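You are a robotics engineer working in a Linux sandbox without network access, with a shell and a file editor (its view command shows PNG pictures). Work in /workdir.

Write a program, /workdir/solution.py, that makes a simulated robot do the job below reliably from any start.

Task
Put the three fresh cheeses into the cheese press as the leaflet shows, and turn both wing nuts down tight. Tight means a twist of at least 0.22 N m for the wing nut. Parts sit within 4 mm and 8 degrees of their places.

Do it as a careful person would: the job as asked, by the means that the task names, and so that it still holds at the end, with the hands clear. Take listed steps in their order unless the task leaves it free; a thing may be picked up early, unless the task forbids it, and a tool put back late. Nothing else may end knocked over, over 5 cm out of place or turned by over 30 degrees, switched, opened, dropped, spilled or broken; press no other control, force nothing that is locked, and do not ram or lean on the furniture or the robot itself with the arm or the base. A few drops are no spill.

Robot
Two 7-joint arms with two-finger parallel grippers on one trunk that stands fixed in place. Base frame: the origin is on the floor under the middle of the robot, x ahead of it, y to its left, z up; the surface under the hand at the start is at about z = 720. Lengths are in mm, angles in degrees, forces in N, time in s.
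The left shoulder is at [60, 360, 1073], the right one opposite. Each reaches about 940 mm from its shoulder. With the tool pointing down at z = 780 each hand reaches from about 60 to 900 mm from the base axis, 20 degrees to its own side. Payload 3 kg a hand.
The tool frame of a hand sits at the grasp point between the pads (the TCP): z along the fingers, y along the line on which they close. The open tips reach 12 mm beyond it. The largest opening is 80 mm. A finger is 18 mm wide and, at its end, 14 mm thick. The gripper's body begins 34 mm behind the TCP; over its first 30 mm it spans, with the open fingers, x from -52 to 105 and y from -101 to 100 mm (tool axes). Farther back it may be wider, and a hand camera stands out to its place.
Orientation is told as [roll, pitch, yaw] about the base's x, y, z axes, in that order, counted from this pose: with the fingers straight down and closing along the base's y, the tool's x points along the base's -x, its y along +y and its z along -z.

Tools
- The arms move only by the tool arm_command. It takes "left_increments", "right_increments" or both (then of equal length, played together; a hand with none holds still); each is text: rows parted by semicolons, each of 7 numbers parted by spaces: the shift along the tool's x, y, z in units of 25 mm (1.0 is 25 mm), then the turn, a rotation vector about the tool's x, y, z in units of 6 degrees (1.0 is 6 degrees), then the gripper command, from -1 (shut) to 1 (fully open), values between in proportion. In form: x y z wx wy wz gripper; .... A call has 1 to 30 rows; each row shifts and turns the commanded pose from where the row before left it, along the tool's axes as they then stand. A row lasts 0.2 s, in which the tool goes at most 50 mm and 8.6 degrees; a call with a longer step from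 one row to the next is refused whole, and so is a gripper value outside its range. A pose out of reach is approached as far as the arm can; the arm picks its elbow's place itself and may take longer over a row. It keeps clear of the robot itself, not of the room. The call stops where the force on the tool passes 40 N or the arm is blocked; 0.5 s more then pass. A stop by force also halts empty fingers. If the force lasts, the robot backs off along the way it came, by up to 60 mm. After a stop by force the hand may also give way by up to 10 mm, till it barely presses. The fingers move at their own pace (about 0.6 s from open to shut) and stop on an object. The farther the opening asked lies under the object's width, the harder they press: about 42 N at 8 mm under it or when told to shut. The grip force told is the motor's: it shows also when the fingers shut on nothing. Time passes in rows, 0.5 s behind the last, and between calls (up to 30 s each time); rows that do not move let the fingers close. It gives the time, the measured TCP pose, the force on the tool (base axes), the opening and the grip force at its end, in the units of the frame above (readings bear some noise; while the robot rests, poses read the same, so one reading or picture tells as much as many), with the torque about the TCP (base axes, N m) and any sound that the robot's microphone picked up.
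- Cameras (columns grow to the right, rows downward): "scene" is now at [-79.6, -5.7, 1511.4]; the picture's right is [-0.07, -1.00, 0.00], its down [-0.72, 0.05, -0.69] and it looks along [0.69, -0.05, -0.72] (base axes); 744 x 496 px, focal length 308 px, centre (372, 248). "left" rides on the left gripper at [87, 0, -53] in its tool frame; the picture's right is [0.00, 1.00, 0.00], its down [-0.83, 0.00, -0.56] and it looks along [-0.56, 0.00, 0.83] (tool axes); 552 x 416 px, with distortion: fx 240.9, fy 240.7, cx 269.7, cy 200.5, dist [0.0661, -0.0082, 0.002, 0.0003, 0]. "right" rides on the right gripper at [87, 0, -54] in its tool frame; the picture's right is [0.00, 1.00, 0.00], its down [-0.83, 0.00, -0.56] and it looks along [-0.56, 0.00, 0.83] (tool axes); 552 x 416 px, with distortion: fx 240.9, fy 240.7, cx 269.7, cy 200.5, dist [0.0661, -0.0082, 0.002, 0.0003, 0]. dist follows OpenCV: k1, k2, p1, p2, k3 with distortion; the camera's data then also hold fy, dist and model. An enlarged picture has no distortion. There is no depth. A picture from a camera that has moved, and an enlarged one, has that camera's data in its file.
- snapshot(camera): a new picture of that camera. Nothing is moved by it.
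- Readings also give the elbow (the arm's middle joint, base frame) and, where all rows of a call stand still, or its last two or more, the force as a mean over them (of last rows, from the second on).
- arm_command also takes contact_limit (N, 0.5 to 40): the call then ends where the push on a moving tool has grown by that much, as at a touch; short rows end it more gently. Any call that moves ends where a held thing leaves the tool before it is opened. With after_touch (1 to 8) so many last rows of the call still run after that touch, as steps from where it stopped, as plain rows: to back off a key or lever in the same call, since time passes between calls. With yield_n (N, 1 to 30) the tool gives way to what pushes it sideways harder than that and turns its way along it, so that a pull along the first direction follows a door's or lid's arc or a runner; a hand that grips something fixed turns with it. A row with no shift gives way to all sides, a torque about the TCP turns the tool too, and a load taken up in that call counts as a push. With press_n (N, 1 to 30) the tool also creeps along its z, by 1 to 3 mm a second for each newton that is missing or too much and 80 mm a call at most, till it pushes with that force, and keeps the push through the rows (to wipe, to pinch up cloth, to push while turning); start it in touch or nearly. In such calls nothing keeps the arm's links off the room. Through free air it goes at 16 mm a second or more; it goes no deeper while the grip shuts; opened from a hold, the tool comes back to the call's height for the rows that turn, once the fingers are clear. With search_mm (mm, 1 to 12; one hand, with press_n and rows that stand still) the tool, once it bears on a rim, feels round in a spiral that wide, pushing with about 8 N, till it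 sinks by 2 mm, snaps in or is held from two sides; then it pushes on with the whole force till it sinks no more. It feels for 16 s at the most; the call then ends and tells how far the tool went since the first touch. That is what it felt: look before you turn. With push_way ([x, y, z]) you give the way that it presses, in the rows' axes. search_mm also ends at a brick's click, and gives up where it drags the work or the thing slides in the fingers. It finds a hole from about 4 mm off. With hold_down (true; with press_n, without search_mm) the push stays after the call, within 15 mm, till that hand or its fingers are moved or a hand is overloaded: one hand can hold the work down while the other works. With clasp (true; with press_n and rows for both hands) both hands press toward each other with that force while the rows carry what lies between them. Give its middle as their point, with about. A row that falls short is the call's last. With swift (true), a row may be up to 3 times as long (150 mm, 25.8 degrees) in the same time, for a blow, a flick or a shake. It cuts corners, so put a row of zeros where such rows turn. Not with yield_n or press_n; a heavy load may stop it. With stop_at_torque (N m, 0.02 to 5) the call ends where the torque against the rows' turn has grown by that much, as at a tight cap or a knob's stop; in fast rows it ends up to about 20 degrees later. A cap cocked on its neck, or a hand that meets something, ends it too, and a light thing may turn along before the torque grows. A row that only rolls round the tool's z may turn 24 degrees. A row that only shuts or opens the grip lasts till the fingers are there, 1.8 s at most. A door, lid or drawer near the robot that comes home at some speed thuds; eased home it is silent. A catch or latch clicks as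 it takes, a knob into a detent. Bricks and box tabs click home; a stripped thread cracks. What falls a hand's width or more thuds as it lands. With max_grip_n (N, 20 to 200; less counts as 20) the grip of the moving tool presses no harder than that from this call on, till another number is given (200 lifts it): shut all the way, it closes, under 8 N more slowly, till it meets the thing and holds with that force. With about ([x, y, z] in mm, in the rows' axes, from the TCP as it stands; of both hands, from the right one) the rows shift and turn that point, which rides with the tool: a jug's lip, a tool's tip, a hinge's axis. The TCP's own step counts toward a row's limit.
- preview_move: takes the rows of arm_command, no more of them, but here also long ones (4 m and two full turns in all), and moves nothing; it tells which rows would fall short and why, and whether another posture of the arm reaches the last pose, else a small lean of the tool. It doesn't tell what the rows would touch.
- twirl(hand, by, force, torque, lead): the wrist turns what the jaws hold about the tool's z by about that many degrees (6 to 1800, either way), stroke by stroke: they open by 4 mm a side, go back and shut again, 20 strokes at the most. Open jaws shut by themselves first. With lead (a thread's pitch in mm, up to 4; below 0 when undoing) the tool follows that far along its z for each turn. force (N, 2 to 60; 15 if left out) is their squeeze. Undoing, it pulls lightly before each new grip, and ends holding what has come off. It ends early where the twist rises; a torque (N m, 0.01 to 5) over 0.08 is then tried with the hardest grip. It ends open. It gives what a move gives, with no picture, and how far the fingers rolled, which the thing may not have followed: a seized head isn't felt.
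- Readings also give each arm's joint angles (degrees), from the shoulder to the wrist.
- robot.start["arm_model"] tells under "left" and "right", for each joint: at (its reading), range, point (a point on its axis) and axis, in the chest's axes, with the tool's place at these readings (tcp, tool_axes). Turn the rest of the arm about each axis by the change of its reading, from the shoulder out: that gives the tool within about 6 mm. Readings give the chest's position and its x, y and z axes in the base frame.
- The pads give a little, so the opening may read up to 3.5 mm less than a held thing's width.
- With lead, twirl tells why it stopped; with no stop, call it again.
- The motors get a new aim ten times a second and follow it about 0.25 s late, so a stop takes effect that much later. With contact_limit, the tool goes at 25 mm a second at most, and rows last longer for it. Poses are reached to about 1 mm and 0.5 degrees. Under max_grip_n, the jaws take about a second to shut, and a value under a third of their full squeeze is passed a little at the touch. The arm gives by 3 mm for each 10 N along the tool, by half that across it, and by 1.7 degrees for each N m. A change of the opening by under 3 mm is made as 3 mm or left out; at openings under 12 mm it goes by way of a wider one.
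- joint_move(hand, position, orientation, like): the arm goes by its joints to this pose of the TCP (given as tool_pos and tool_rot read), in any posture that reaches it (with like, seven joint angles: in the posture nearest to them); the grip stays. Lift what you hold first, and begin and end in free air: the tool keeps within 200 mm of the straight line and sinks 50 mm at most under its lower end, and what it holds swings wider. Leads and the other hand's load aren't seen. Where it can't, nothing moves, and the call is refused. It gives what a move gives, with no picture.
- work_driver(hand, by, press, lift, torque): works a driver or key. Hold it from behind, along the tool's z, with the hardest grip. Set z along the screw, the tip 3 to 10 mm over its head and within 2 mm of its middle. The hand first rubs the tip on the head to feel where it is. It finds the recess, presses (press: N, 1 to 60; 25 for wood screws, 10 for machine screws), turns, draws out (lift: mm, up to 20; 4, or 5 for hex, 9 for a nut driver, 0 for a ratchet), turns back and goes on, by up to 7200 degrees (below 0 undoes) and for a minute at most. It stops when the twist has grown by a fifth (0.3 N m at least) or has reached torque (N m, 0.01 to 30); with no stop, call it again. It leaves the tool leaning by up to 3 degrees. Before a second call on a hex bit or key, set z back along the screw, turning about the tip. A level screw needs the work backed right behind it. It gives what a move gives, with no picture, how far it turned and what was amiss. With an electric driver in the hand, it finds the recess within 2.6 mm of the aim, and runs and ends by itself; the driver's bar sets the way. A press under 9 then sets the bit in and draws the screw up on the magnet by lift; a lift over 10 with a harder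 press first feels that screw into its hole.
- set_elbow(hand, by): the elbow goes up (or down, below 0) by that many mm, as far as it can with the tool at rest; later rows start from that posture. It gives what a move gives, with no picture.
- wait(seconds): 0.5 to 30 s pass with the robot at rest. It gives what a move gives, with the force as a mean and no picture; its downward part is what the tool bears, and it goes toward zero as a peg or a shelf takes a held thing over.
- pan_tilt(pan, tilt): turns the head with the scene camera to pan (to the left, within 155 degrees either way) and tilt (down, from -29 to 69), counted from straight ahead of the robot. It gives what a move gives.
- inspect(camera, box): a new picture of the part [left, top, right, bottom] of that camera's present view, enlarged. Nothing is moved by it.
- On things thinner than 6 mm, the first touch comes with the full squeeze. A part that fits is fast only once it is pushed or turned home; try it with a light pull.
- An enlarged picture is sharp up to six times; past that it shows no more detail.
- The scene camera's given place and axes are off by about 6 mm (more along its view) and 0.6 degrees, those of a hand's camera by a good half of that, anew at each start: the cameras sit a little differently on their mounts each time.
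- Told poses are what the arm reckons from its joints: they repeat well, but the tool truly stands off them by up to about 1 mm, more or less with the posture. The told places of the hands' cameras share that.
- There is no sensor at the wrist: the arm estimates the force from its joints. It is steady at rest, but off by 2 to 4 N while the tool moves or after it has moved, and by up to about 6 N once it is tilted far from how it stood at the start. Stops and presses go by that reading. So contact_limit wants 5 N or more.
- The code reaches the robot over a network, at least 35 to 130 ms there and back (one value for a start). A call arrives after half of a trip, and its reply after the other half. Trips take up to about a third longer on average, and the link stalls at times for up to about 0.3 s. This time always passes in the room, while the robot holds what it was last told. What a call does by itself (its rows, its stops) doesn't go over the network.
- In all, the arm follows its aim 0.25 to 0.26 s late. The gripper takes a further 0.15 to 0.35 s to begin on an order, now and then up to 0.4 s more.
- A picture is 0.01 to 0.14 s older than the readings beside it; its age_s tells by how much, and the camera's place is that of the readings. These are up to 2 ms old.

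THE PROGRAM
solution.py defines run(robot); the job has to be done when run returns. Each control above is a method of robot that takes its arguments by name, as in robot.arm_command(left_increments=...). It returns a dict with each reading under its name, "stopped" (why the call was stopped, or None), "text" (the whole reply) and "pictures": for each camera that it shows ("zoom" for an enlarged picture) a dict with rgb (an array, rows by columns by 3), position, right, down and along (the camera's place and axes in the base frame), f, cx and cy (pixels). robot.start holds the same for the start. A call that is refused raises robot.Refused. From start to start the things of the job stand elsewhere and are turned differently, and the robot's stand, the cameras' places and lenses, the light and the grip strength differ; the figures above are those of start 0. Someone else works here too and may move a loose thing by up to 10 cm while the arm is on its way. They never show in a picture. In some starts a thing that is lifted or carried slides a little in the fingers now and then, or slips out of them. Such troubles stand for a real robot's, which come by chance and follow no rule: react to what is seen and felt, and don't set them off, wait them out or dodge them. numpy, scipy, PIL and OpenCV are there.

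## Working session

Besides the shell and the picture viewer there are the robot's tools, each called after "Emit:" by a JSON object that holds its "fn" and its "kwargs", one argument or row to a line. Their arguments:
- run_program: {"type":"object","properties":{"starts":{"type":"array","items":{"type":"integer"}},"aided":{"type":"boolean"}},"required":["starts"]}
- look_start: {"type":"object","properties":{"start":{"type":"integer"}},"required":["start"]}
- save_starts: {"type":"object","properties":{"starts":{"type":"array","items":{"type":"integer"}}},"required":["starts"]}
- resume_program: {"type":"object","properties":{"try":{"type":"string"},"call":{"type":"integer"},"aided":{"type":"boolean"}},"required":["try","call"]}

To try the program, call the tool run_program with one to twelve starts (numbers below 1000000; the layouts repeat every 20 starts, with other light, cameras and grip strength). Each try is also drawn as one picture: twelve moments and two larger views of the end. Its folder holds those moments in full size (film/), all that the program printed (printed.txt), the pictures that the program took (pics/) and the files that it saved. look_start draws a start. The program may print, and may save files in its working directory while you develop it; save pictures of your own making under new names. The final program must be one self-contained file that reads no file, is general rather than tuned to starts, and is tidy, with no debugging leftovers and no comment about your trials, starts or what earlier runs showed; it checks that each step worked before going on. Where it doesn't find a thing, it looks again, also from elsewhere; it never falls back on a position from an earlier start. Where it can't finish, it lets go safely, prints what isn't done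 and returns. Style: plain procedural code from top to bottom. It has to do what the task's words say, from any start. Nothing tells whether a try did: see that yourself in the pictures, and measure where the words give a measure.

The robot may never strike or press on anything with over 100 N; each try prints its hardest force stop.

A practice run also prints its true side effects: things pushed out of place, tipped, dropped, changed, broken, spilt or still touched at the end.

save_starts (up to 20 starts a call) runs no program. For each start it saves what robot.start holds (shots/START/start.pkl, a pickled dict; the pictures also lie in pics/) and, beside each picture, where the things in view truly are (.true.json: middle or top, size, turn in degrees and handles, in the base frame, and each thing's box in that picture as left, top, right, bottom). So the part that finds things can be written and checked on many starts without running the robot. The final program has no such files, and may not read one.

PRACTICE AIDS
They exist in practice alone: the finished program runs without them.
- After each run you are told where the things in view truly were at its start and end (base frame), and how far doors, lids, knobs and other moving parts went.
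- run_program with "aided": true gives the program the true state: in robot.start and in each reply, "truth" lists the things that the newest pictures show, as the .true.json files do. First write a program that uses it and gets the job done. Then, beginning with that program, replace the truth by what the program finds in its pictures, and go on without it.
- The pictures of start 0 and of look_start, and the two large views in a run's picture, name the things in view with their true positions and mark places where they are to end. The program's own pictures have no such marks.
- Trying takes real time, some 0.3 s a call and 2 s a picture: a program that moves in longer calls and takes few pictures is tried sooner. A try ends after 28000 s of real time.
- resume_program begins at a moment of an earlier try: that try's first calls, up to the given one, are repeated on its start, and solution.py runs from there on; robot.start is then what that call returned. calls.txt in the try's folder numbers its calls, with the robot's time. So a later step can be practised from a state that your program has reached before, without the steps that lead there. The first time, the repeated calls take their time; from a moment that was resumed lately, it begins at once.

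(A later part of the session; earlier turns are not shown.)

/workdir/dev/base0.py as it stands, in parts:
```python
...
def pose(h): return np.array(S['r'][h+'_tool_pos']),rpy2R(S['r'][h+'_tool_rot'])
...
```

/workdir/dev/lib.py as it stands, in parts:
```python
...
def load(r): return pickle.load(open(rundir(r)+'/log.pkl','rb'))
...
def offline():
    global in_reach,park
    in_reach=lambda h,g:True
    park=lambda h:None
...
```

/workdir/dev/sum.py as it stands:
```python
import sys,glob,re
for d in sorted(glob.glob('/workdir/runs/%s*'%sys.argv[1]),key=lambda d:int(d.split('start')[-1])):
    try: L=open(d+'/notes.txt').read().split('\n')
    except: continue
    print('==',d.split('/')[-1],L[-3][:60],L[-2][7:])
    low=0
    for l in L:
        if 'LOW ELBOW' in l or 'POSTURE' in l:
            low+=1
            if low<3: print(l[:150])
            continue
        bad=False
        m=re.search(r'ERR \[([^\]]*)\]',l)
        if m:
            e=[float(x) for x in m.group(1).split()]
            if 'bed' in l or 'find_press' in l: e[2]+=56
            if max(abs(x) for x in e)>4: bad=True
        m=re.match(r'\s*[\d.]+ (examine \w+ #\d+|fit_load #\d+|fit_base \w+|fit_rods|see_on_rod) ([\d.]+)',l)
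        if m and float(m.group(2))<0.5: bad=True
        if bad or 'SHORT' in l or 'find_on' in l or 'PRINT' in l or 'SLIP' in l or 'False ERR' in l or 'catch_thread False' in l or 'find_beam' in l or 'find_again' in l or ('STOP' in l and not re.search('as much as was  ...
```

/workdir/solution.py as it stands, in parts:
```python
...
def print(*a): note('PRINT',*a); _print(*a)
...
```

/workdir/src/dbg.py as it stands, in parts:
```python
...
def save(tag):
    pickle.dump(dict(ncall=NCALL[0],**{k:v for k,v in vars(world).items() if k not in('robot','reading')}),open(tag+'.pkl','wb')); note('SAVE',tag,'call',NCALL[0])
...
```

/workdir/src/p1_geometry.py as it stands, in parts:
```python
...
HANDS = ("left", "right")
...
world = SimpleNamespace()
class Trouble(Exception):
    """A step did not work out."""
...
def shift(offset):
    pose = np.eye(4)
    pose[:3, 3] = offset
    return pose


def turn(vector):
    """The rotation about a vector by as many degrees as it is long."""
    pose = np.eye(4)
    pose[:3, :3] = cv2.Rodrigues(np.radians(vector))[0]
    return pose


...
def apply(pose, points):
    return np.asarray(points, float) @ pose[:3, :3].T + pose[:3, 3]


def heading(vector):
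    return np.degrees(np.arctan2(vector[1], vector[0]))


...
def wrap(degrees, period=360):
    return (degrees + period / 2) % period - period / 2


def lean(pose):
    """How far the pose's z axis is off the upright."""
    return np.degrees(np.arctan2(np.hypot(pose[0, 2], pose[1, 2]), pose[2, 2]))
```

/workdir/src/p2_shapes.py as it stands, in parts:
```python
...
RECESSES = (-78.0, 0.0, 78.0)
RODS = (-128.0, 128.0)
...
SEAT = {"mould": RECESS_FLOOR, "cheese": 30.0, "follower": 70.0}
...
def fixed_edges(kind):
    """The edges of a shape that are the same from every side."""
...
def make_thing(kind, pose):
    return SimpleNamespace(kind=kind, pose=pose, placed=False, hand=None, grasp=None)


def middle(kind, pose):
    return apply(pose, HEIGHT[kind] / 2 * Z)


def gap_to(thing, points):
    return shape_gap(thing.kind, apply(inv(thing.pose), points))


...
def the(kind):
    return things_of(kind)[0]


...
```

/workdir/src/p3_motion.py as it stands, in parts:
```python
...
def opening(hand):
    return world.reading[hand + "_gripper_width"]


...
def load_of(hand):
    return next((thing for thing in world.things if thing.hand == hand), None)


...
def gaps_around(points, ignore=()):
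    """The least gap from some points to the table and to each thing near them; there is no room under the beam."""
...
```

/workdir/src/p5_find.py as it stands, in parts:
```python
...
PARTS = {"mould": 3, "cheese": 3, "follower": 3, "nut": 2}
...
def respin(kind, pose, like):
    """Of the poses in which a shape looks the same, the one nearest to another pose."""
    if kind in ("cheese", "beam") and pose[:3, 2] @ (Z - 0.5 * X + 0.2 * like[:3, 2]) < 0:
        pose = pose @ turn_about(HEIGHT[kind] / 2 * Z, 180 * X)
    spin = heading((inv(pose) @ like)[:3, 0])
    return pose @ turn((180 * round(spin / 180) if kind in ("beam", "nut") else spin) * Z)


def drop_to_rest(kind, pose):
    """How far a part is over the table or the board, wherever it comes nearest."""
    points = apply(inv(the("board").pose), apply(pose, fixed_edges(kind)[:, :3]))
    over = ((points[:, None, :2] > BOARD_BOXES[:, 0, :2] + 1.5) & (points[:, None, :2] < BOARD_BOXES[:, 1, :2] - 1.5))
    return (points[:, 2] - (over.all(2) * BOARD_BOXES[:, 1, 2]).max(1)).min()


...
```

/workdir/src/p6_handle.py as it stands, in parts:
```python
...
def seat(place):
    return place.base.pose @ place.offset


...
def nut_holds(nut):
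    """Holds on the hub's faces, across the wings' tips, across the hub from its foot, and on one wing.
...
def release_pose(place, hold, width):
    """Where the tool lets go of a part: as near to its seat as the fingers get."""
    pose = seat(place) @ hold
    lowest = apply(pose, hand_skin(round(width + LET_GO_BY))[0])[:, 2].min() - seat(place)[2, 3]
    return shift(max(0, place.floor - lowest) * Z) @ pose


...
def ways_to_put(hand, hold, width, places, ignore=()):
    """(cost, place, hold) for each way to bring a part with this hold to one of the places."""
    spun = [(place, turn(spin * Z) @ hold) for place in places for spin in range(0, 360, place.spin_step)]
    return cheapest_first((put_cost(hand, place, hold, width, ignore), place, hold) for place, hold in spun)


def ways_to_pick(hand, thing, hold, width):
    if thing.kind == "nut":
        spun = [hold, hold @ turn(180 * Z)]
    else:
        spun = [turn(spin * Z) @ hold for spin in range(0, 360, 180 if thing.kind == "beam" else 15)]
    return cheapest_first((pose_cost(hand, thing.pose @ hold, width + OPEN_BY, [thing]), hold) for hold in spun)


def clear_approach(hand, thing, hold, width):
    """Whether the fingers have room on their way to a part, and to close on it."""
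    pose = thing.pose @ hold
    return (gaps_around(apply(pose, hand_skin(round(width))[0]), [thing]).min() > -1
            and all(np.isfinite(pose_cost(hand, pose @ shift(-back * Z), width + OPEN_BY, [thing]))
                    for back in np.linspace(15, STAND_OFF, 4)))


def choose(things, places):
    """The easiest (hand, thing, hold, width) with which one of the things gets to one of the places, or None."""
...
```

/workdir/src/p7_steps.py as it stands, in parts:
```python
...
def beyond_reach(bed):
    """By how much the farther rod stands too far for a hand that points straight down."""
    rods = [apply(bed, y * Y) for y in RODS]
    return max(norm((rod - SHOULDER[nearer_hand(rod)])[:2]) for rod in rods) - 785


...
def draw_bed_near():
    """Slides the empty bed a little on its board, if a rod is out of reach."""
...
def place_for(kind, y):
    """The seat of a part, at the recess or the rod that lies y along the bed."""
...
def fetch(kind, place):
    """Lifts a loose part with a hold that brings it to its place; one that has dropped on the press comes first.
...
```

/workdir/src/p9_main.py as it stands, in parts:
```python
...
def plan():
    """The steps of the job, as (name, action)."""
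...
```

Emit:
{"fn": "run_program", "kwargs": {
  "starts": [198,204],
  "aided": true
}}

```text
start 198: the program ran to its end; ended at 1248 s after 787 calls; force stops 0; side effects: none; picture: runs/060_start198/film.png
truly, at the start (base frame, mm): press bed middle [758.0, -147.0, 802.0], turned -90.0 degrees; cheese mould middle [844.0, 123.0, 756.0], turned 6.0 degrees; fresh cheese middle [701.0, -349.0, 752.0], turned 139.0 degrees; wooden follower middle [738.0, 47.0, 751.0], turned -113.0 degrees; cheese mould middle [655.0, 153.0, 761.0], turned -90.0 degrees; fresh cheese middle [568.0, -486.0, 743.0], turned -140.0 degrees; wooden follower middle [634.0, 58.0, 751.0], turned 119.0 degrees; cheese mould middle [575.0, 273.0, 756.0], turned -135.0 degrees; fresh cheese middle [734.0, -440.0, 750.0], turned -49.0 degrees; wooden follower middle [834.0, 303.0, 741.0], turned -179.0 degrees; press beam middle [636.0, -146.0, 751.0], turned -90.0 degrees; wing nut middle [678.0, -597.0, 729.0], turned 14.0 degrees; wing nut middle [828.0, -497.0, 729.0], turned 2.0 degrees; draining board middle [708.0, -147.0, 731.0], turned -90.0 degrees
truly, at the end (base frame, mm): press bed middle [757.0, -146.0, 802.0], turned -91.0 degrees; cheese mould middle [758.0, -146.0, 787.0], turned -26.0 degrees; wooden follower middle [760.0, -69.0, 821.0], turned -37.0 degrees; cheese mould middle [755.0, -224.0, 787.0], turned -118.0 degrees; wooden follower middle [756.0, -225.0, 821.0], turned 58.0 degrees; cheese mould middle [759.0, -69.0, 787.0], turned 168.0 degrees; wooden follower middle [759.0, -146.0, 821.0], turned 143.0 degrees; press beam middle [757.0, -146.0, 851.0], turned -91.0 degrees; wing nut middle [755.0, -274.0, 871.0], turned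 -49.0 degrees; wing nut middle [759.0, -18.0, 871.0], turned 145.0 degrees
start the right nut: the nut has slipped out of the right hand
The press is filled and both nuts are tight.

start 204: the program ran to its end; ended at 1435 s after 832 calls; force stops 0; side effects: none; picture: runs/060_start204/film.png
truly, at the start (base frame, mm): press bed middle [820.0, -90.0, 802.0], turned -90.0 degrees; cheese mould middle [699.0, 136.0, 761.0], turned -179.0 degrees; fresh cheese middle [700.0, -286.0, 752.0], turned 36.0 degrees; wooden follower middle [638.0, 38.0, 746.0], turned -2.0 degrees; cheese mould middle [795.0, 159.0, 761.0], turned 125.0 degrees; fresh cheese middle [798.0, -530.0, 746.0], turned -32.0 degrees; wooden follower middle [901.0, 153.0, 747.0], turned -51.0 degrees; cheese mould middle [745.0, 359.0, 756.0], turned 12.0 degrees; fresh cheese middle [712.0, -369.0, 752.0], turned 22.0 degrees; wooden follower middle [832.0, 345.0, 748.0], turned 34.0 degrees; press beam middle [698.0, -90.0, 751.0], turned -90.0 degrees; wing nut middle [636.0, -504.0, 729.0], turned 95.0 degrees; wing nut middle [783.0, -363.0, 739.0], turned 16.0 degrees; draining board middle [770.0, -90.0, 731.0], turned -90.0 degrees
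truly, at the end (base frame, mm): press bed middle [794.0, -73.0, 802.0], turned -82.0 degrees; cheese mould middle [805.0, -150.0, 787.0], turned 145.0 degrees; wooden follower middle [804.0, -150.0, 821.0], turned 134.0 degrees; cheese mould middle [794.0, -73.0, 787.0], turned 142.0 degrees; wooden follower middle [795.0, -73.0, 821.0], turned -41.0 degrees; cheese mould middle [783.0, 4.0, 787.0], turned -69.0 degrees; wooden follower middle [782.0, 4.0, 821.0], turned -46.0 degrees; press beam middle [794.0, -73.0, 851.0], turned -81.0 degrees; wing nut middle [775.0, 53.0, 870.0], turned 18.0 degrees; wrapped cheese middle [645.0, -770.0, 740.0], turned -94.0 degrees
put the right follower in: the follower has slipped out of the right hand
The press is filled and both nuts are tight.
```

```bash
cd /workdir && cp bak/solution_058.py solution.py && python3 dev/sum.py 060; grep -n "choose\|line_up" runs/060_start198/notes.txt | head -12; python3 - <<'X'
import glob,json
fs=sorted(glob.glob('runs/059_start198/pics/*.json'),key=lambda f:int(f.split('/')[-1].split('_')[0]))
for f in fs[24:75]:
    d=json.load(open(f)); print(f.split('/')[-1],[round(x) for x in d['position']],[round(x,2) for x in d['along']],round(d['f']), d.get('t'))
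X
```

```text
== 060_start198 1247.5 cpu 132 calls 787 pics 152 real 2606
 689.9   SLIP right nut rows 37 from [557. -84. 760.] at [ 714. -275.  900.] to [ 760. -275.  912.] F 24.7 1.0]] head pan, tilt: [-7.1, 45.8] heard: thud stopped in row 4 (right hand): the h
 689.9 PRINT start the right nut: the nut has slipped out of the right hand
 707.5 find_on_press nut ['ERR [1.7 2.4 5.7] tilt 2.9/0']
 707.5 find_again nut missing []
1247.5 PRINT The press is filled and both nuts are tight.
== 060_start204 1434.5 cpu 113 calls 832 pics 154 real 2870
 495.7   SLIP right follower rows 21 from [634.  38. 785.] at [690. -86. 797.] to [ 806. -149.  862.] F 29.6 
 495.7 PRINT put the right follower in: the follower has slipped out of the right hand
 508.9 find_again follower missing []
 838.0   POSTURE left [-139.   43.  121.  148.  -40.   65.   10.] [430.4, 501.4, 1018.7]
 838.9   POSTURE left [-139.   43.  122.  148.  -40.   65.   10.] [430.5, 500.6, 1020.1]
1434.5 PRINT The press is filled and both nuts are tight.
5: 104.3 choose ->('board', 0) left beam at [ 639. -147.  742.] lean 0 hold [-1.  0. 14.] 6 w 33 sw -0,-6 roll -4 cpu 35
12: 126.2 line_up sw -1,-6 roll -2
17: 140.8 choose ->('bed', 0) right mould at [655. 153. 730.] lean 0 hold [ 0.  0. 52.] 12 w 60 sw -4,-11 roll 76 cpu 39
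25: 173.6 line_up sw -8,-9 roll 79
30: 180.3 choose ->('bed', 0) right mould at [581. 271. 727.] lean 13 hold [ 0.  0. 52.] 12 w 60 sw 12,-11 roll 5 cpu 43
38: 212.2 line_up sw 9,-8 roll -23
43: 223.8 choose ->('bed', 0) left mould at [837. 123. 726.] lean 13 hold [ 0.  0. 52.] 25 w 60 sw -6,-11 roll 48 cpu 45
51: 256.3 line_up sw -18,-18 roll 36
56: 272.8 choose ->('mould', 0) right cheese at [ 574. -488.  724.] lean 10 hold [ 0.  0. 37.] 12 w 51 sw -7,0 roll -2 cpu 51
64: 306.9 line_up sw -8,-8 roll 79
69: 314.9 choose ->('mould', 0) right cheese at [ 736. -439.  730.] lean 0 hold [ 0.  0. 37.] 12 w 51 sw 10,-6 roll 20 cpu 55
80: 353.2 line_up sw 9,-9 roll -23
059_zoom.json [589, -147, 1065] [0.21, -0.0, -0.98] 482 None
063_zoom.json [620, -378, 1066] [0.21, 0.0, -0.98] 480 None
066_zoom.json [795, -376, 1066] [-0.03, 0.21, -0.98] 482 None
070_zoom.json [794, -586, 1066] [-0.03, 0.21, -0.98] 482 None
073_zoom.json [615, -586, 1066] [-0.04, 0.21, -0.98] 480 None
080_zoom.json [623, -61, 879] [0.09, -0.56, -0.82] 252 None
082_zoom.json [627, -62, 835] [0.08, -0.56, -0.82] 252 None
092_zoom.json [630, -61, 834] [0.08, -0.56, -0.82] 587 None
093_zoom.json [630, -61, 834] [0.08, -0.56, -0.82] 252 None
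097_zoom.json [542, -20, 796] [0.08, -0.56, -0.82] 587 None
098_zoom.json [542, -20, 796] [0.08, -0.56, -0.82] 252 None
110_zoom.json [712, 135, 920] [-0.36, 0.1, -0.93] 569 None
112_zoom.json [720, 135, 879] [-0.36, 0.11, -0.92] 451 None
122_zoom.json [726, 133, 879] [-0.36, 0.11, -0.93] 436 None
127_zoom.json [809, -278, 894] [-0.26, 0.27, -0.93] 436 None
133_zoom.json [811, -278, 879] [-0.27, 0.27, -0.92] 436 None
138_zoom.json [811, -278, 939] [-0.26, 0.27, -0.93] 564 None
143_zoom.json [567, 163, 885] [0.02, 0.71, -0.71] 560 None
146_zoom.json [576, 174, 840] [0.02, 0.71, -0.7] 433 None
156_zoom.json [580, 178, 840] [0.03, 0.71, -0.7] 416 None
171_zoom.json [641, -109, 1064] [0.2, -0.08, -0.98] 477 None
177_zoom.json [743, 158, 879] [0.69, -0.24, -0.69] 554 None
179_zoom.json [752, 154, 837] [0.68, -0.24, -0.69] 436 None
194_zoom.json [621, -29, 1035] [0.47, -0.18, -0.86] 465 None
198_zoom.json [623, 32, 992] [0.68, -0.42, -0.6] 551 None
202_zoom.json [622, -262, 1043] [0.46, 0.25, -0.85] 469 None
205_zoom.json [622, -324, 1000] [0.68, 0.42, -0.61] 554 None
212_zoom.json [846, 123, 1060] [-0.16, -0.14, -0.98] 482 None
217_zoom.json [724, 115, 847] [0.86, -0.0, -0.51] 554 None
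219_zoom.json [742, 117, 807] [0.86, -0.0, -0.51] 440 None
228_zoom.json [754, 117, 809] [0.85, 0.0, -0.52] 415 None
233_zoom.json [672, -117, 837] [0.74, 0.42, -0.52] 416 None
239_zoom.json [671, -118, 825] [0.74, 0.43, -0.52] 415 None
243_zoom.json [673, -118, 836] [0.74, 0.43, -0.53] 415 None
249_zoom.json [671, -119, 825] [0.73, 0.43, -0.53] 415 None
253_zoom.json [672, -118, 837] [0.74, 0.43, -0.52] 415 None
260_zoom.json [673, -118, 825] [0.74, 0.43, -0.51] 415 None
265_zoom.json [589, 281, 804] [0.43, -0.74, -0.52] 415 None
280_zoom.json [584, 98, 885] [0.37, 0.62, -0.69] 556 None
282_zoom.json [589, 108, 842] [0.37, 0.62, -0.69] 433 None
291_zoom.json [592, 112, 841] [0.37, 0.62, -0.69] 416 None
294_zoom.json [695, -133, 857] [0.51, 0.51, -0.69] 415 None
300_zoom.json [691, -135, 858] [0.51, 0.51, -0.69] 415 None
306_zoom.json [691, -135, 842] [0.51, 0.52, -0.69] 415 None
310_zoom.json [692, -135, 901] [0.5, 0.52, -0.69] 496 None
314_zoom.json [591, -10, 906] [0.68, 0.19, -0.71] 633 None
318_zoom.json [662, 117, 903] [0.2, -0.67, -0.71] 633 None
322_zoom.json [596, 35, 882] [0.56, -0.09, -0.83] 505 None
324_zoom.json [597, 35, 840] [0.55, -0.08, -0.83] 380 None
333_zoom.json [596, 34, 839] [0.55, -0.09, -0.83] 364 None
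338_zoom.json [689, -122, 820] [-0.38, -0.47, -0.8] 364 None
```

```bash
cd /workdir && sed -n 130,175p runs/059_start198/calls.txt | tr '\n' ';'; python3 - <<'X'
import glob,json
from PIL import Image, ImageDraw
sheet=Image.new('RGB',(1600,600))
for i,n in enumerate((143,146,156,171,177,179,194,212)):
    f=f'runs/059_start198/pics/{n:03d}_zoom.png'
    im=Image.open(f).convert('RGB').resize((400,300)).point(lambda v:min(255,int(255*(v/255)**0.7)))
    ImageDraw.Draw(im).text((4,4),str(n),fill=(255,255,0))
    sheet.paste(im,(400*(i%4),300*(i//4)))
sheet.save('/tmp/m.png')
X
sed -n 28,42p runs/060_start198/notes.txt; ls runs/059_start198/film
```

```text
130 198.1 s arm_command;131 201.2 s arm_command;132 203.1 s arm_command;133 204.4 s wait;134 206.0 s arm_command;135 206.2 s inspect;136 206.5 s preview_move;137 214.0 s arm_command;138 215.6 s wait;139 216.6 s arm_command;140 218.1 s wait;141 218.6 s preview_move;142 222.1 s arm_command;143 223.7 s arm_command;144 228.5 s arm_command;145 230.2 s arm_command;146 230.3 s preview_move;147 233.8 s arm_command;148 233.8 s inspect;149 238.6 s arm_command;150 238.7 s preview_move;151 240.2 s arm_command;152 245.0 s arm_command;153 245.1 s inspect;154 246.4 s arm_command;155 246.5 s inspect;156 247.3 s arm_command;157 248.1 s arm_command;158 248.8 s arm_command;159 249.6 s arm_command;160 252.5 s arm_command;161 254.6 s arm_command;162 255.9 s wait;163 257.9 s arm_command;164 263.1 s arm_command;165 264.8 s arm_command;166 266.0 s arm_command;167 266.1 s preview_move;168 270.5 s arm_command;169 270.5 s inspect;170 270.6 s preview_move;171 272.6 s arm_command;172 272.6 s inspect;173 276.9 s arm_command;174 276.9 s preview_move;175 280.1 s arm_command; 180.3 SAVE put_in_mould_78.0_118 call 118
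 180.3 real 316
 180.3 choose ->('bed', 0) right mould at [581. 271. 727.] lean 13 hold [ 0.  0. 52.] 12 w 60 sw 12,-11 roll 5 cpu 43
 187.4 examine mould #35 0.85 d [1.1 2.8 0.3] [ 0.5 -0.3  0.1] ERR [0.1 0.8 1.1] tilt 13.3/13
 188.9 examine mould #36 0.89 d [-0.2 -0.4 -0.1] [-0.  0. -0.] ERR [-0.   0.4  1. ] tilt 13.3/13
 194.9 reach_for [-0.1  1.3  0.1] F [0.0, -0.1, 2.0]
 198.2 grip 59.5 31.9
 199.9 fit_load #37 0.88 d [-0.   0.1  0.1] [-0. -0. -0.] ERR [0.1 0.3 0.7] tilt 13.4/13
 209.0 fit_load #38 0.82 d [-0.  0. -0.] [-0.  0. -0.] ERR [-0.2  0.2  0.4] tilt 0.2/0
 209.0 fit_base bed 0.66 d [ 0.7 -0.   0. ] [ 0. -0.  0.] ERR [  1.4   0.7 -56. ] tilt 0.0/0
 212.2 line_up sw 9,-8 roll -23
 214.2 fit_load #39 0.80 d [-0.1 -0.1  0. ] [-0.1 -0.  -0. ] ERR [0.6 0.1 0.7] tilt 0.2/0
 218.4 sits_right True ERR [-0.2  0.7 -0. ] tilt 0.0/0
 218.4 SAVE put_in_mould_0.0_147 call 147
 218.4 real 397
00_0s.png
01_33s.png
02_107s.png
03_184s.png
04_258s.png
05_360s.png
06_507s.png
07_698s.png
08_908s.png
09_1124s.png
10_1315s.png
11_1491s.png
```

View /tmp/m.png

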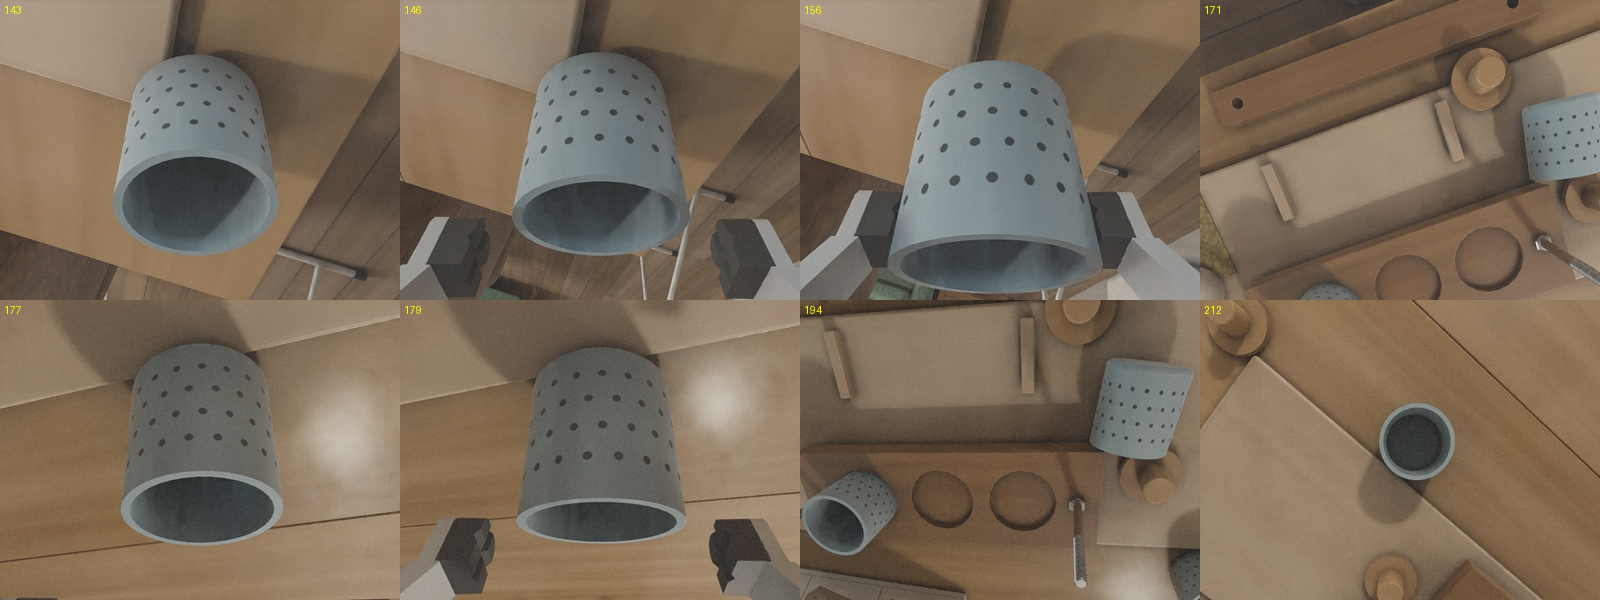

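```bash
cd /workdir && cat dev/u7.py; cat dev/lib.py | head -60; ls -t dev | head -30; cat /tmp/a.py
```

```text
exec(open('/workdir/dev/lib.py').read())
from multiprocessing import Pool
import time
offline()
F=pickle.load(open('fixed.pkl','rb')); C=pickle.load(open('cands.pkl','rb'))
def flat(p,z): return shift((*p[:2,3],z))@turn(heading(p[:3,0])*Z)
def setup(r):
    world.things=[make_thing(k,flat(p,z)) for k,p,z in zip(('bed','beam','board','leaflet'),F[r],(730,742,720,720))]
    world.middle=the('board').pose; bed=the('bed').pose
    the('beam').pose=bed@shift(112*Z); the('beam').placed=True
    for k in SEAT:
        for y in RECESSES:
            t=make_thing(k,bed@shift((0,y,SEAT[k]))); t.placed=True; world.things.append(t)
    world.things+=[make_thing(c['kind'],c['q']) for c in C if c['r']==r and c['k']<PARTS[c['kind']] and c['kind']=='nut']
def rest(nut):
    pts=fixed_edges('nut')[:,:3]
    for i in range(3): nut.pose=shift(-gaps_around(apply(nut.pose,pts),things_of('nut')).min()*Z)@nut.pose
def desc(c):
    if not c: return '-'
    h,t,hold,w=c; p=t.pose@hold
    g=gaps_around(apply(p,hand_skin(round(w+OPEN_BY))[0]),[t]).min()
    own=gap_to(t,apply(p,hand_skin(round(w+OPEN_BY))[0])).min()
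    return '%s w%.0f sw%2.0f g%.1f'%(h[0],w,180-lean(p),g)+(' a%s'%apply(inv(hold),14*Z)[::2].round(1) if w==40 else '')
def plan(nut):
    o=''; place=place_for('nut',-128); t0=time.process_time()
    for i in range(5):
        c=choose([nut],[place])
        if c: return o+' F%s %.0fs'%('',time.process_time()-t0)
        c=next(filter(None,(choose([nut],pl) for pl in places_aside(nut))),None)
        if not c: return o+' STUCK %.0fs'%(time.process_time()-t0)
        w=next(filter(None,(ways_to_put(c[0],c[2],c[3],pl,[nut]) for pl in places_aside(nut))))[0]
        tip=lean(w[1].offset); o+=' | %s t%.0f >%.0f'%(desc(c),180-lean(c[2]),tip)+(' y%.0f'%w[1].offset[1,3] if 75<tip<85 else '')
        s=seat(w[1]); spin=heading((inv(s)@release_pose(w[1],w[2],c[3])@inv(c[2]))[:3,0])
        nut.pose=(s if tip>45 else flat(s,s[2,3]))@turn((spin+18.5*(85<tip<100))*Z); nut.pose=shift(-drop_to_rest('nut',nut.pose)*Z)@nut.pose
    return o+' LOOP'
def job(r):
    setup(r); out=[]
    board=the('board')
    for nut in things_of('nut'):
        rest(nut); up=nut.pose[2,:3]
        if len(sys.argv)>1 and 70<lean(nut.pose)<110:
            c=middle('nut',nut.pose); nut.pose=shift(c)@turn((heading(nut.pose[:3,2])+90)*Z)@turn(90*X)@turn(np.sign(wrap(heading(up)-90,180))*18.5*Z)@shift(-11*Z); nut.pose=shift(-drop_to_rest('nut',nut.pose)*Z)@nut.pose; up=nut.pose[2,:3]
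        o=r[-3:]
        out.append(o+plan(nut)); 
        world.things=[t for t in world.things if t is not nut]
    return '\n'.join(out)
if __name__=='__main__':
    with Pool(2) as p:
        for o in p.imap(job,list(F)): print(o,flush=True)
import glob,pickle,sys
for _f in sorted(glob.glob('/workdir/src/p[0-9]*.py')): exec(compile(open(_f).read(),_f,'exec'))
np.set_printoptions(precision=2,suppress=True,linewidth=200)
world.things=[]; world.table=720.; world.middle=shift((770,0,720))
def rundir(r):
    return sorted(glob.glob(f'/workdir/runs/{r}*'))[0]
def load(r): return pickle.load(open(rundir(r)+'/log.pkl','rb'))
def rgb(p): return cv2.imdecode(p['png'],1)
def toview(p):
    v=make_view(dict(p,rgb=rgb(p)),p['pose']); v.hands=p['hands']; return v
def gain(im): return np.clip(im*(240/np.percentile(im,99.5)),0,255).astype(np.uint8)
def draw(im,v,kind,pose,col=(255,0,255),ignore=()):
    e=facing_edges(kind,pose,v)
    for q in project(v,apply(pose,e[:,:3])):
        if np.abs(q).max()<2000: cv2.circle(im,tuple(int(z) for z in np.round(q*16)),18,col,-1,cv2.LINE_AA,4)
def mont(ims,cols,out='/workdir/a.png',size=(400,300),labels=None):
    o=[cv2.resize(im,size,interpolation=cv2.INTER_AREA) for im in ims]
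    for im,l in zip(o,labels or []): cv2.putText(im,str(l),(4,16),0,.5,(255,255,0),1,cv2.LINE_AA)
    while len(o)%cols: o.append(np.zeros_like(o[0]))
    cv2.imwrite(out,np.vstack([np.hstack(o[i:i+cols]) for i in range(0,len(o),cols)])[:,:,::-1])
def fmt(T): return '%s ax %s yaw %.1f' % (T[:3, 3].round(1), T[:3, 2].round(3), heading(T[:3, 0]))
def state(r,tag):
    d=pickle.load(open(rundir(r)+'/'+tag+'.pkl','rb')); vars(world).update(d)
def fake(L,i):
    "readings as at picture i"
    r={'t':L[i]['t']}
    for h,(fr,w) in zip(HANDS,L[i]['hands']):
        T=inv(fr); r[h+'_tool_pos']=T[:3,3]; r[h+'_tool_rot']=Rotation.from_matrix((T@DOWN)[:3,:3]).as_euler('xyz',degrees=True); r[h+'_gripper_width']=w
    world.reading=r
def att(h,p):
    s,y,r=attitude(h,p); return 'sw %.0f,%.0f roll %.0f'%(s[0],s[1],r)
def first(r,pre):
    fs=sorted(glob.glob(rundir(r)+'/'+pre+'*.pkl'),key=lambda f:int(f[:-4].split('_')[-1])); return fs
def lstate(r,pre,i=0):
    f=first(r,pre)[i]; d=pickle.load(open(f,'rb')); vars(world).update(d)
def offline():
    global in_reach,park
    in_reach=lambda h,g:True
    park=lambda h:None
world.mount={h:shift((87,0,-53)) for h in HANDS}
ends.py
fixed_old.pkl
u7.py
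y.py
tips3.py
x.py
tips2.py
v7.py
v6.py
v5.py
v4.py
v3.py
e3.py
e2.py
v2.py
e1.py
v1.py
u23.py
u22.py
u21.py
tips.py
u20.out
u20.py
u19.py
grips.py
u18.py
u17.py
ed1.py
u16.py
u15.py
exec(open('/workdir/dev/lib.py').read())
import re,shutil
F=pickle.load(open('fixed.pkl','rb')); shutil.copy('fixed.pkl','fixed_old.pkl')
T={}
for r,ss in (('056',range(140,152)),('057',range(152,160))):
  for s in ss:
    L=load('%s_start%d'%(r,s)); tr=[t for q in L for t in (q['truth'] or []) if 'leaflet' in t['name']][0]
    T[s%20]=shift((tr['centre'][0]+4,tr['centre'][1],720))@turn((tr['yaw']+90)*Z)
for r in F:
    n=int(re.search(r'start(\d+)',r)[1])%20; f=list(F[r]); print(r,(f[3]-T[n])[:2,3].round()); f[3]=T[n]; F[r]=f
pickle.dump(F,open('fixed.pkl','wb'))
```

```bash
cd /workdir/dev && export OMP_NUM_THREADS=1 && python3 - <<'X'
import pickle
F=pickle.load(open('fixed_old.pkl','rb')); C=pickle.load(open('cands.pkl','rb'))
print(list(F)); print(C[0].keys(), len(C))
for r in F: print(r, F[r][2][:2,3].round(), F[r][0][:2,3].round(), F[r][3][:2,3].round(), sum(c['r']==r and c['k']<{'nut':2}.get(c['kind'],3) for c in C))
X
ls ../runs | grep "056\|057" | tr '\n' ' '
```

```text
['007', '008_start101', '008_start102', '008_start103', '008_start104', '008_start105', '008_start106', '008_start107', '008_start108', '008_start109', '008_start110', '009_start111', '009_start112', '009_start113', '009_start114', '009_start115', '009_start116', '009_start117', '009_start118', '009_start119']
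dict_keys(['r', 'kind', 'k', 'm', 'd', 'j', 'dz', 'dt', 'q', 't']) 283
007 [735. -46.] [801. -43.] [ 995. -237.] 11
008_start101 [728.  92.] [779.  91.] [1000.  -76.] 11
008_start102 [718. -74.] [768. -73.] [1050. -208.] 11
008_start103 [704.  43.] [754.  43.] [1067.  -89.] 11
008_start104 [769. -92.] [820. -90.] [1038. -329.] 11
008_start105 [697. -39.] [747. -42.] [1060. -186.] 11
008_start106 [722.  47.] [774.  48.] [1061.  -83.] 11
008_start107 [715. -57.] [759. -13.] [ 981. -123.] 11
008_start108 [730. -21.] [780. -20.] [1056. -144.] 11
008_start109 [719. -39.] [749. -52.] [1003. -259.] 11
008_start110 [ 767. -108.] [ 817. -110.] [1086. -203.] 11
009_start111 [709. -59.] [760. -59.] [1043. -140.] 11
009_start112 [719. -42.] [772. -71.] [1022. -185.] 11
009_start113 [725.  55.] [778.  55.] [1016.  -98.] 11
009_start114 [725. -73.] [775. -70.] [1026. -186.] 11
009_start115 [727.   6.] [778.   6.] [1008.  -65.] 11
009_start116 [690.   9.] [740.  10.] [1030. -183.] 11
009_start117 [724. -10.] [775.  -7.] [1069. -178.] 11
009_start118 [ 707. -147.] [ 758. -147.] [ 986. -370.] 11
009_start119 [721.  10.] [770.   9.] [1086.  -80.] 11
056_start140 056_start141 056_start142 056_start143 056_start144 056_start145 056_start146 056_start147 056_start148 056_start149 056_start150 056_start151 057_start152 057_start153 057_start154 057_start155 057_start156 057_start157 057_start158 057_start159 057_start160 057_start161 057_start162 057_start163 
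```

```bash
cd /workdir/dev && export OMP_NUM_THREADS=1 && sed -i "s/n=int(re.search(r'start(\\\\d+)',r)\[1\])%20/n=0 if r=='007' else int(r[-3:])%20/" /tmp/a.py && python3 /tmp/a.py | tr '\n' ';' && cat > mc.py <<'X'
exec(open('/workdir/dev/lib.py').read())
from multiprocessing import Pool
import time
offline()
F=pickle.load(open('fixed.pkl','rb')); C=pickle.load(open('cands.pkl','rb')); K=list(F)
def flat(p,z): return shift((*p[:2,3],z))@turn(heading(p[:3,0])*Z)
TR=[]
def nothing(*a,**k): return None
set_jaws=travel=fit_base=picture_of=move=find_bed_again=study=lower_and_let_go=nothing
def tool(h): return np.eye(4)
def sits_right(h,p): return True
def desc(c):
    h,t,hold,w=c; p=t.pose@hold
    return '%s w%.0f sw%.0f'%(h[0],w,180-lean(p))
def pick(things,places):
    c=choose(things,places)
    if c is None: return None
    h,t,hold,w=c; t.note=desc(c); t.hand=h; t.grasp=inv(hold); world.reading[h+'_gripper_width']=w
    return h
def put(hand,places):
    t=load_of(hand); hold=inv(t.grasp); ws=ways_to_put(hand,hold,opening(hand),places)
    if not ws: return False
    _,pl,h2=ws[0]; s=seat(pl); tip=lean(pl.offset); t.hand=None
    if pl.base.kind=='board':
        TR.append('%s(%s)>%.0f'%(t.kind,t.note,tip))
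        spin=heading((inv(s)@release_pose(pl,h2,opening(hand))@inv(hold))[:3,0])
        t.pose=(s if tip>45 else flat(s,s[2,3]))@turn((spin+18.5*(85<tip<100)*(t.kind=='nut'))*Z); t.pose=shift(-drop_to_rest(t.kind,t.pose)*Z)@t.pose
    else: t.pose=s
    return True
def nudge(part): raise Trouble('STUCK %s at %s (board %s) lean %.0f'%(part.kind,part.pose[:3,3].round(),apply(inv(world.middle),part.pose[:3,3]).round(),lean(part.pose)))
def setup(i,j):
    world.reading={}; TR.clear()
    world.things=[make_thing(k,flat(p,z)) for k,p,z in zip(('bed','beam','board','leaflet'),F[K[i]],(730,742,720,720))]
    world.middle=the('board').pose; world.bed_start=the('bed').pose
    ch=world.middle@inv(flat(F[K[j]][2],720))
    for c in C:
        if c['r']==K[j] and c['k']<PARTS[c['kind']]:
            t=make_thing(c['kind'],ch@c['q'])
            if t.kind=='nut' and 70<lean(t.pose)<110:
                m=middle('nut',t.pose); up=t.pose[2,:3]
                t.pose=shift(m)@turn((heading(t.pose[:3,2])+90)*Z)@turn(90*X)@turn(np.sign(wrap(heading(up)-90,180))*18.5*Z)@shift(-11*Z)
            t.pose=respin(t.kind,t.pose,t.pose); t.pose=shift(-drop_to_rest(t.kind,t.pose)*Z)@t.pose
            pts=apply(t.pose,fixed_edges(t.kind)[:,:3])
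            if min(gap_to(the(k),pts).min() for k in('bed','leaflet'))<8: return False
            world.things.append(t)
    return True
def nut_step(y):
    pl=place_for('nut',y); h=fetch('nut',pl); n=load_of(h); n.hand=None; n.placed=True; n.pose=seat(pl)
def job(ij):
    t0=time.process_time()
    if not setup(*ij): return '%s overlap'%(ij,)
    steps=plan()[2:-3]+[('nut',partial(nut_step,y)) for y in RODS]
    for name,act in steps:
        try: act()
        except Trouble as e: return '%s FAIL %s: %s | %s'%(ij,name,e,' '.join(TR))
    return '%s ok %.0fs beyond %.0f %s'%(ij,time.process_time()-t0,beyond_reach(the('bed').pose),' '.join(TR))
if __name__=='__main__':
    if len(sys.argv)>1: pairs=eval(sys.argv[1])
    else: pairs=[(i,(i+d)%20) for d in (0,1,7,3,11,5,13,9,17) for i in range(20)]
    with Pool(2) as p:
        for o in p.imap(job,pairs): print(o,flush=True)
X
timeout 500 python3 mc.py "[(18,18),(1,1),(4,10),(10,3)]"
```

```text
007 [ 0. -0.];008_start101 [-1. -1.];008_start102 [-3.  4.];008_start103 [-1. -3.];008_start104 [-4.  5.];008_start105 [-0. -3.];008_start106 [ 4. -4.];008_start107 [ 2. -4.];008_start108 [-2.  4.];008_start109 [ 3. -0.];008_start110 [1. 3.];009_start111 [-5.  6.];009_start112 [0. 2.];009_start113 [ 5. -0.];009_start114 [-1. -2.];009_start115 [-1.  1.];009_start116 [-2. -1.];009_start117 [ 2. -3.];009_start118 [ 0. -3.];009_start119 [-3.  1.];(18, 18) ok 37s beyond -8 beam(l w33 sw6)>0 nut(r w11 sw18)>81 nut(r w40 sw26)>33 nut(r w11 sw18)>81 nut(r w40 sw26)>33
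(1, 1) ok 50s beyond -1 beam(r w33 sw6)>0 nut(r w11 sw18)>81 nut(r w40 sw26)>33 nut(r w40 sw12)>90 nut(l w11 sw18)>81 nut(l w40 sw26)>33
(4, 10) ok 45s beyond -11 beam(r w32 sw0)>0 mould(l w60 sw0)>0 mould(l w60 sw43)>12 nut(r w11 sw8)>81 nut(r w40 sw26)>33 nut(r w11 sw8)>81 nut(r w40 sw26)>33
(10, 3) FAIL put the middle follower in: STUCK follower at [886. 107. 728.] (board [112. 218.   8.]) lean 25 | beam(r w33 sw6)>0
```

```bash
cd /workdir/dev && export OMP_NUM_THREADS=1 && (nohup python3 mc.py "[(i,(i+d)%20) for d in (1,7,3,11,5,13,9,17) for i in (4,10,18,0,1,7,2,9,12,14,17,6,13,5,8,11)]" > mc.out 2>&1 &) ; sleep 560; cat mc.out
```

```text
(4, 5) ok 46s beyond -2 beam(r w32 sw0)>0 mould(l w60 sw35)>24 follower(l w24 sw12)>0 nut(r w11 sw18)>81 nut(r w40 sw26)>33 nut(r w11 sw18)>81 nut(r w40 sw26)>33
(10, 11) FAIL nut: STUCK nut at [ 887. -349.  729.] (board [ 128. -237.    9.]) lean 90 | beam(r w33 sw6)>0 nut(r w11 sw18)>81 nut(r w40 sw26)>33
(18, 19) ok 42s beyond -8 beam(l w33 sw6)>0 mould(l w60 sw28)>0 nut(r w11 sw18)>81 nut(r w40 sw26)>33 nut(r w11 sw18)>81 nut(r w40 sw26)>33
(0, 1) ok 48s beyond -10 beam(l w33 sw6)>0 nut(r w11 sw19)>81 nut(r w40 sw26)>33 nut(r w40 sw12)>90 nut(r w11 sw18)>81 nut(r w40 sw26)>33
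(1, 2) ok 45s beyond -1 beam(r w33 sw6)>0 mould(l w60 sw25)>0 nut(r w11 sw8)>81 nut(r w40 sw26)>33 nut(r w11 sw18)>81 nut(r w40 sw26)>33
(7, 8) overlap
(2, 3) ok 45s beyond -18 beam(l w33 sw6)>0 nut(r w40 sw12)>90 nut(r w11 sw18)>81 nut(r w40 sw26)>33 nut(r w11 sw4)>81 nut(r w40 sw26)>33
(9, 10) ok 35s beyond -32 beam(r w32 sw0)>0 nut(r w11 sw8)>81 nut(r w40 sw26)>33 nut(r w11 sw4)>81 nut(r w40 sw26)>33
(12, 13) ok 39s beyond -15 beam(l w33 sw6)>0 nut(r w11 sw18)>81 nut(r w40 sw26)>33 nut(r w11 sw18)>81 nut(r w40 sw26)>33
(14, 15) ok 37s beyond -13 beam(l w33 sw6)>0 nut(r w11 sw18)>81 nut(r w40 sw26)>33 nut(r w11 sw1)>81 nut(r w40 sw26)>33
(17, 18) ok 36s beyond -29 beam(l w33 sw6)>0 nut(r w11 sw18)>81 nut(r w40 sw26)>33 nut(r w11 sw18)>81 nut(r w40 sw26)>33
(6, 7) ok 39s beyond -17 beam(r w33 sw6)>0 nut(r w11 sw18)>81 nut(r w40 sw26)>33 nut(r w11 sw20)>81 nut(r w40 sw26)>33
(13, 14) ok 27s beyond -13 beam(r w33 sw6)>0 nut(r w11 sw18)>81 nut(r w40 sw26)>33
(5, 6) ok 38s beyond -40 beam(l w32 sw0)>0 nut(r w11 sw4)>81 nut(r w40 sw26)>33 nut(r w11 sw8)>81 nut(r w40 sw26)>33
(8, 9) ok 31s beyond -25 beam(l w33 sw6)>0 nut(r w11 sw5)>81 nut(r w40 sw26)>33 nut(r w11 sw8)>81 nut(r w40 sw26)>33
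(11, 12) ok 34s beyond -28 beam(l w33 sw6)>0 nut(r w11 sw18)>81 nut(r w40 sw26)>33 nut(r w11 sw8)>81 nut(r w40 sw26)>33
(4, 11) FAIL nut: STUCK nut at [ 897. -329.  729.] (board [ 128. -237.    9.]) lean 90 | beam(r w33 sw6)>0 nut(r w11 sw18)>81 nut(r w40 sw26)>33
(10, 17) ok 36s beyond -2 beam(r w33 sw6)>0 mould(l w60 sw42)>0 nut(r w11 sw18)>81 nut(r w40 sw26)>33 nut(r w11 sw18)>81 nut(r w40 sw26)>33
(18, 5) ok 35s beyond -8 beam(l w32 sw0)>0 nut(r w11 sw18)>81 nut(r w40 sw26)>33 nut(r w11 sw18)>81 nut(r w40 sw26)>33
(0, 7) ok 41s beyond -10 beam(l w33 sw6)>0 nut(r w11 sw18)>81 nut(r w40 sw26)>33 nut(r w11 sw20)>81 nut(r w40 sw26)>33
(1, 8) ok 44s beyond -1 beam(r w33 sw6)>0 mould(l w60 sw27)>0 nut(r w11 sw18)>81 nut(r w40 sw26)>33 nut(r w11 sw18)>81 nut(r w40 sw26)>33
(7, 14) overlap
(2, 9) ok 32s beyond -18 beam(l w33 sw6)>0 nut(r w11 sw5)>81 nut(r w40 sw26)>33 nut(r w11 sw8)>81 nut(r w40 sw26)>33
(9, 16) ok 33s beyond -32 beam(l w33 sw6)>0 nut(r w11 sw20)>81 nut(r w40 sw26)>33 nut(r w11 sw18)>81 nut(r w40 sw26)>33
(12, 19) ok 35s beyond -15 beam(l w33 sw6)>0 nut(r w11 sw18)>81 nut(r w40 sw26)>33 nut(r w11 sw18)>81 nut(r w40 sw26)>33
(14, 1) ok 37s beyond -13 beam(l w33 sw6)>0 nut(r w11 sw18)>81 nut(r w40 sw26)>33 nut(r w11 sw4)>81 nut(r w40 sw26)>33
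(17, 4) ok 39s beyond -29 beam(l w32 sw0)>0 nut(r w11 sw18)>81 nut(r w40 sw26)>33 nut(r w11 sw4)>81 nut(r w40 sw26)>33
(6, 13) ok 39s beyond -17 beam(r w33 sw6)>0 nut(r w11 sw18)>81 nut(r w40 sw26)>33 nut(r w11 sw18)>81 nut(r w40 sw26)>33
(13, 0) ok 41s beyond -13 beam(r w33 sw6)>0 nut(r w11 sw18)>81 nut(r w40 sw26)>33 nut(l w11 sw18)>81 nut(r w40 sw26)>33
(5, 12) ok 33s beyond -40 beam(r w33 sw6)>0 nut(r w11 sw18)>81 nut(r w40 sw26)>33 nut(r w11 sw8)>81 nut(r w40 sw26)>33
```

```bash
cd /workdir/dev && export OMP_NUM_THREADS=1 && cat > mc2.py <<'X'
exec(open('/workdir/dev/mc.py').read().split("if __name__")[0])
def finish(i):
    setup(i,i); world.things=world.things[:4]
    try: draw_bed_near()
    except Trouble as e: print(e)
    bed=the('bed').pose
    the('beam').pose=bed@shift(112*Z); the('beam').placed=True
    for k in SEAT:
        for y in RECESSES:
            t=make_thing(k,bed@shift((0,y,SEAT[k]))); t.placed=True; world.things.append(t)
def lying(x,y,yaw,roll):
    p=shift(apply(world.middle,(x,y,9)))@turn(yaw*Z)@turn(90*X)@turn(roll*Z)@shift(-11*Z)
    return shift(-drop_to_rest('nut',p)*Z)@p
def row(i,x,y,step=30):
    finish(i); o=''
    for roll in (0,18.5,-18.5):
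        for yaw in range(0,360,step):
            n=make_thing('nut',lying(x,y,yaw,roll)); world.things.append(n)
            if gaps_around(apply(n.pose,fixed_edges('nut')[:,:3]),[n]).min()<-0.5: o+=' '
            else:
                ws={w for d,h,w in nut_holds(n) if any(clear_approach(hd,n,hh,w) for hd in HANDS for _,hh in ways_to_pick(hd,n,h,w))}
                o+='H' if 11 in ws else 't' if 40 in ws else 'w' if ws else '.'
            world.things.pop()
        o+='|'
    print(i,(x,y),apply(world.middle,(x,y,9)).round(),o,flush=True)
if __name__=='__main__':
    for a in eval(sys.argv[1]): row(*a)
X
time timeout 550 python3 mc2.py "[(10,128,-237),(10,140,-300),(10,140,-380),(10,100,-300),(4,128,-237),(0,135,-280),(11,128,-237)]"; grep -c . mc.out; grep FAIL mc.out
```

```text
10 (128, -237) [ 887. -349.  729.] H .t.HHHHtHH|H ........HH|..... HH ...|
10 (140, -300) [ 897. -412.  729.] HHtt.HHHHtHH|HH......H.HH|.....HHHH.H.|
10 (140, -380) [ 894. -492.  729.] HHtt.HHHHtHH|HH........HH|.....HHHH...|
10 (100, -300) [ 857. -411.  729.] HHHHHHHHHHHH|HHHHHHHHHHHH|HHHHHHHHHHHH|
4 (128, -237) [ 897. -329.  729.] HH.t.HHH.t.H|H ........ H|..... HH ...|
0 (135, -280) [ 872. -325.  729.] HH.ttHHH.t.H|HH.t.HHH.t.H|.H.t..HH.t.H|
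11 (128, -237) [ 840. -294.  729.] HHHHH HHHHHH|H HHHHHHHH H|HHHHH HH HHH|
52
(10, 11) FAIL nut: STUCK nut at [ 887. -349.  729.] (board [ 128. -237.    9.]) lean 90 | beam(r w33 sw6)>0 nut(r w11 sw18)>81 nut(r w40 sw26)>33
(4, 11) FAIL nut: STUCK nut at [ 897. -329.  729.] (board [ 128. -237.    9.]) lean 90 | beam(r w33 sw6)>0 nut(r w11 sw18)>81 nut(r w40 sw26)>33
(8, 11) FAIL nut: STUCK nut at [ 864. -256.  729.] (board [ 128. -237.    9.]) lean 90 | beam(l w33 sw6)>0 nut(r w11 sw18)>81 nut(r w40 sw26)>33
(10, 1) FAIL nut: STUCK nut at [ 872. -374.  729.] (board [ 113. -262.    9.]) lean 90 | beam(r w33 sw6)>0 nut(r w11 sw19)>81 nut(r w40 sw26)>33
real	8m56.979s
user	5m24.648s
sys	0m0.154s
```

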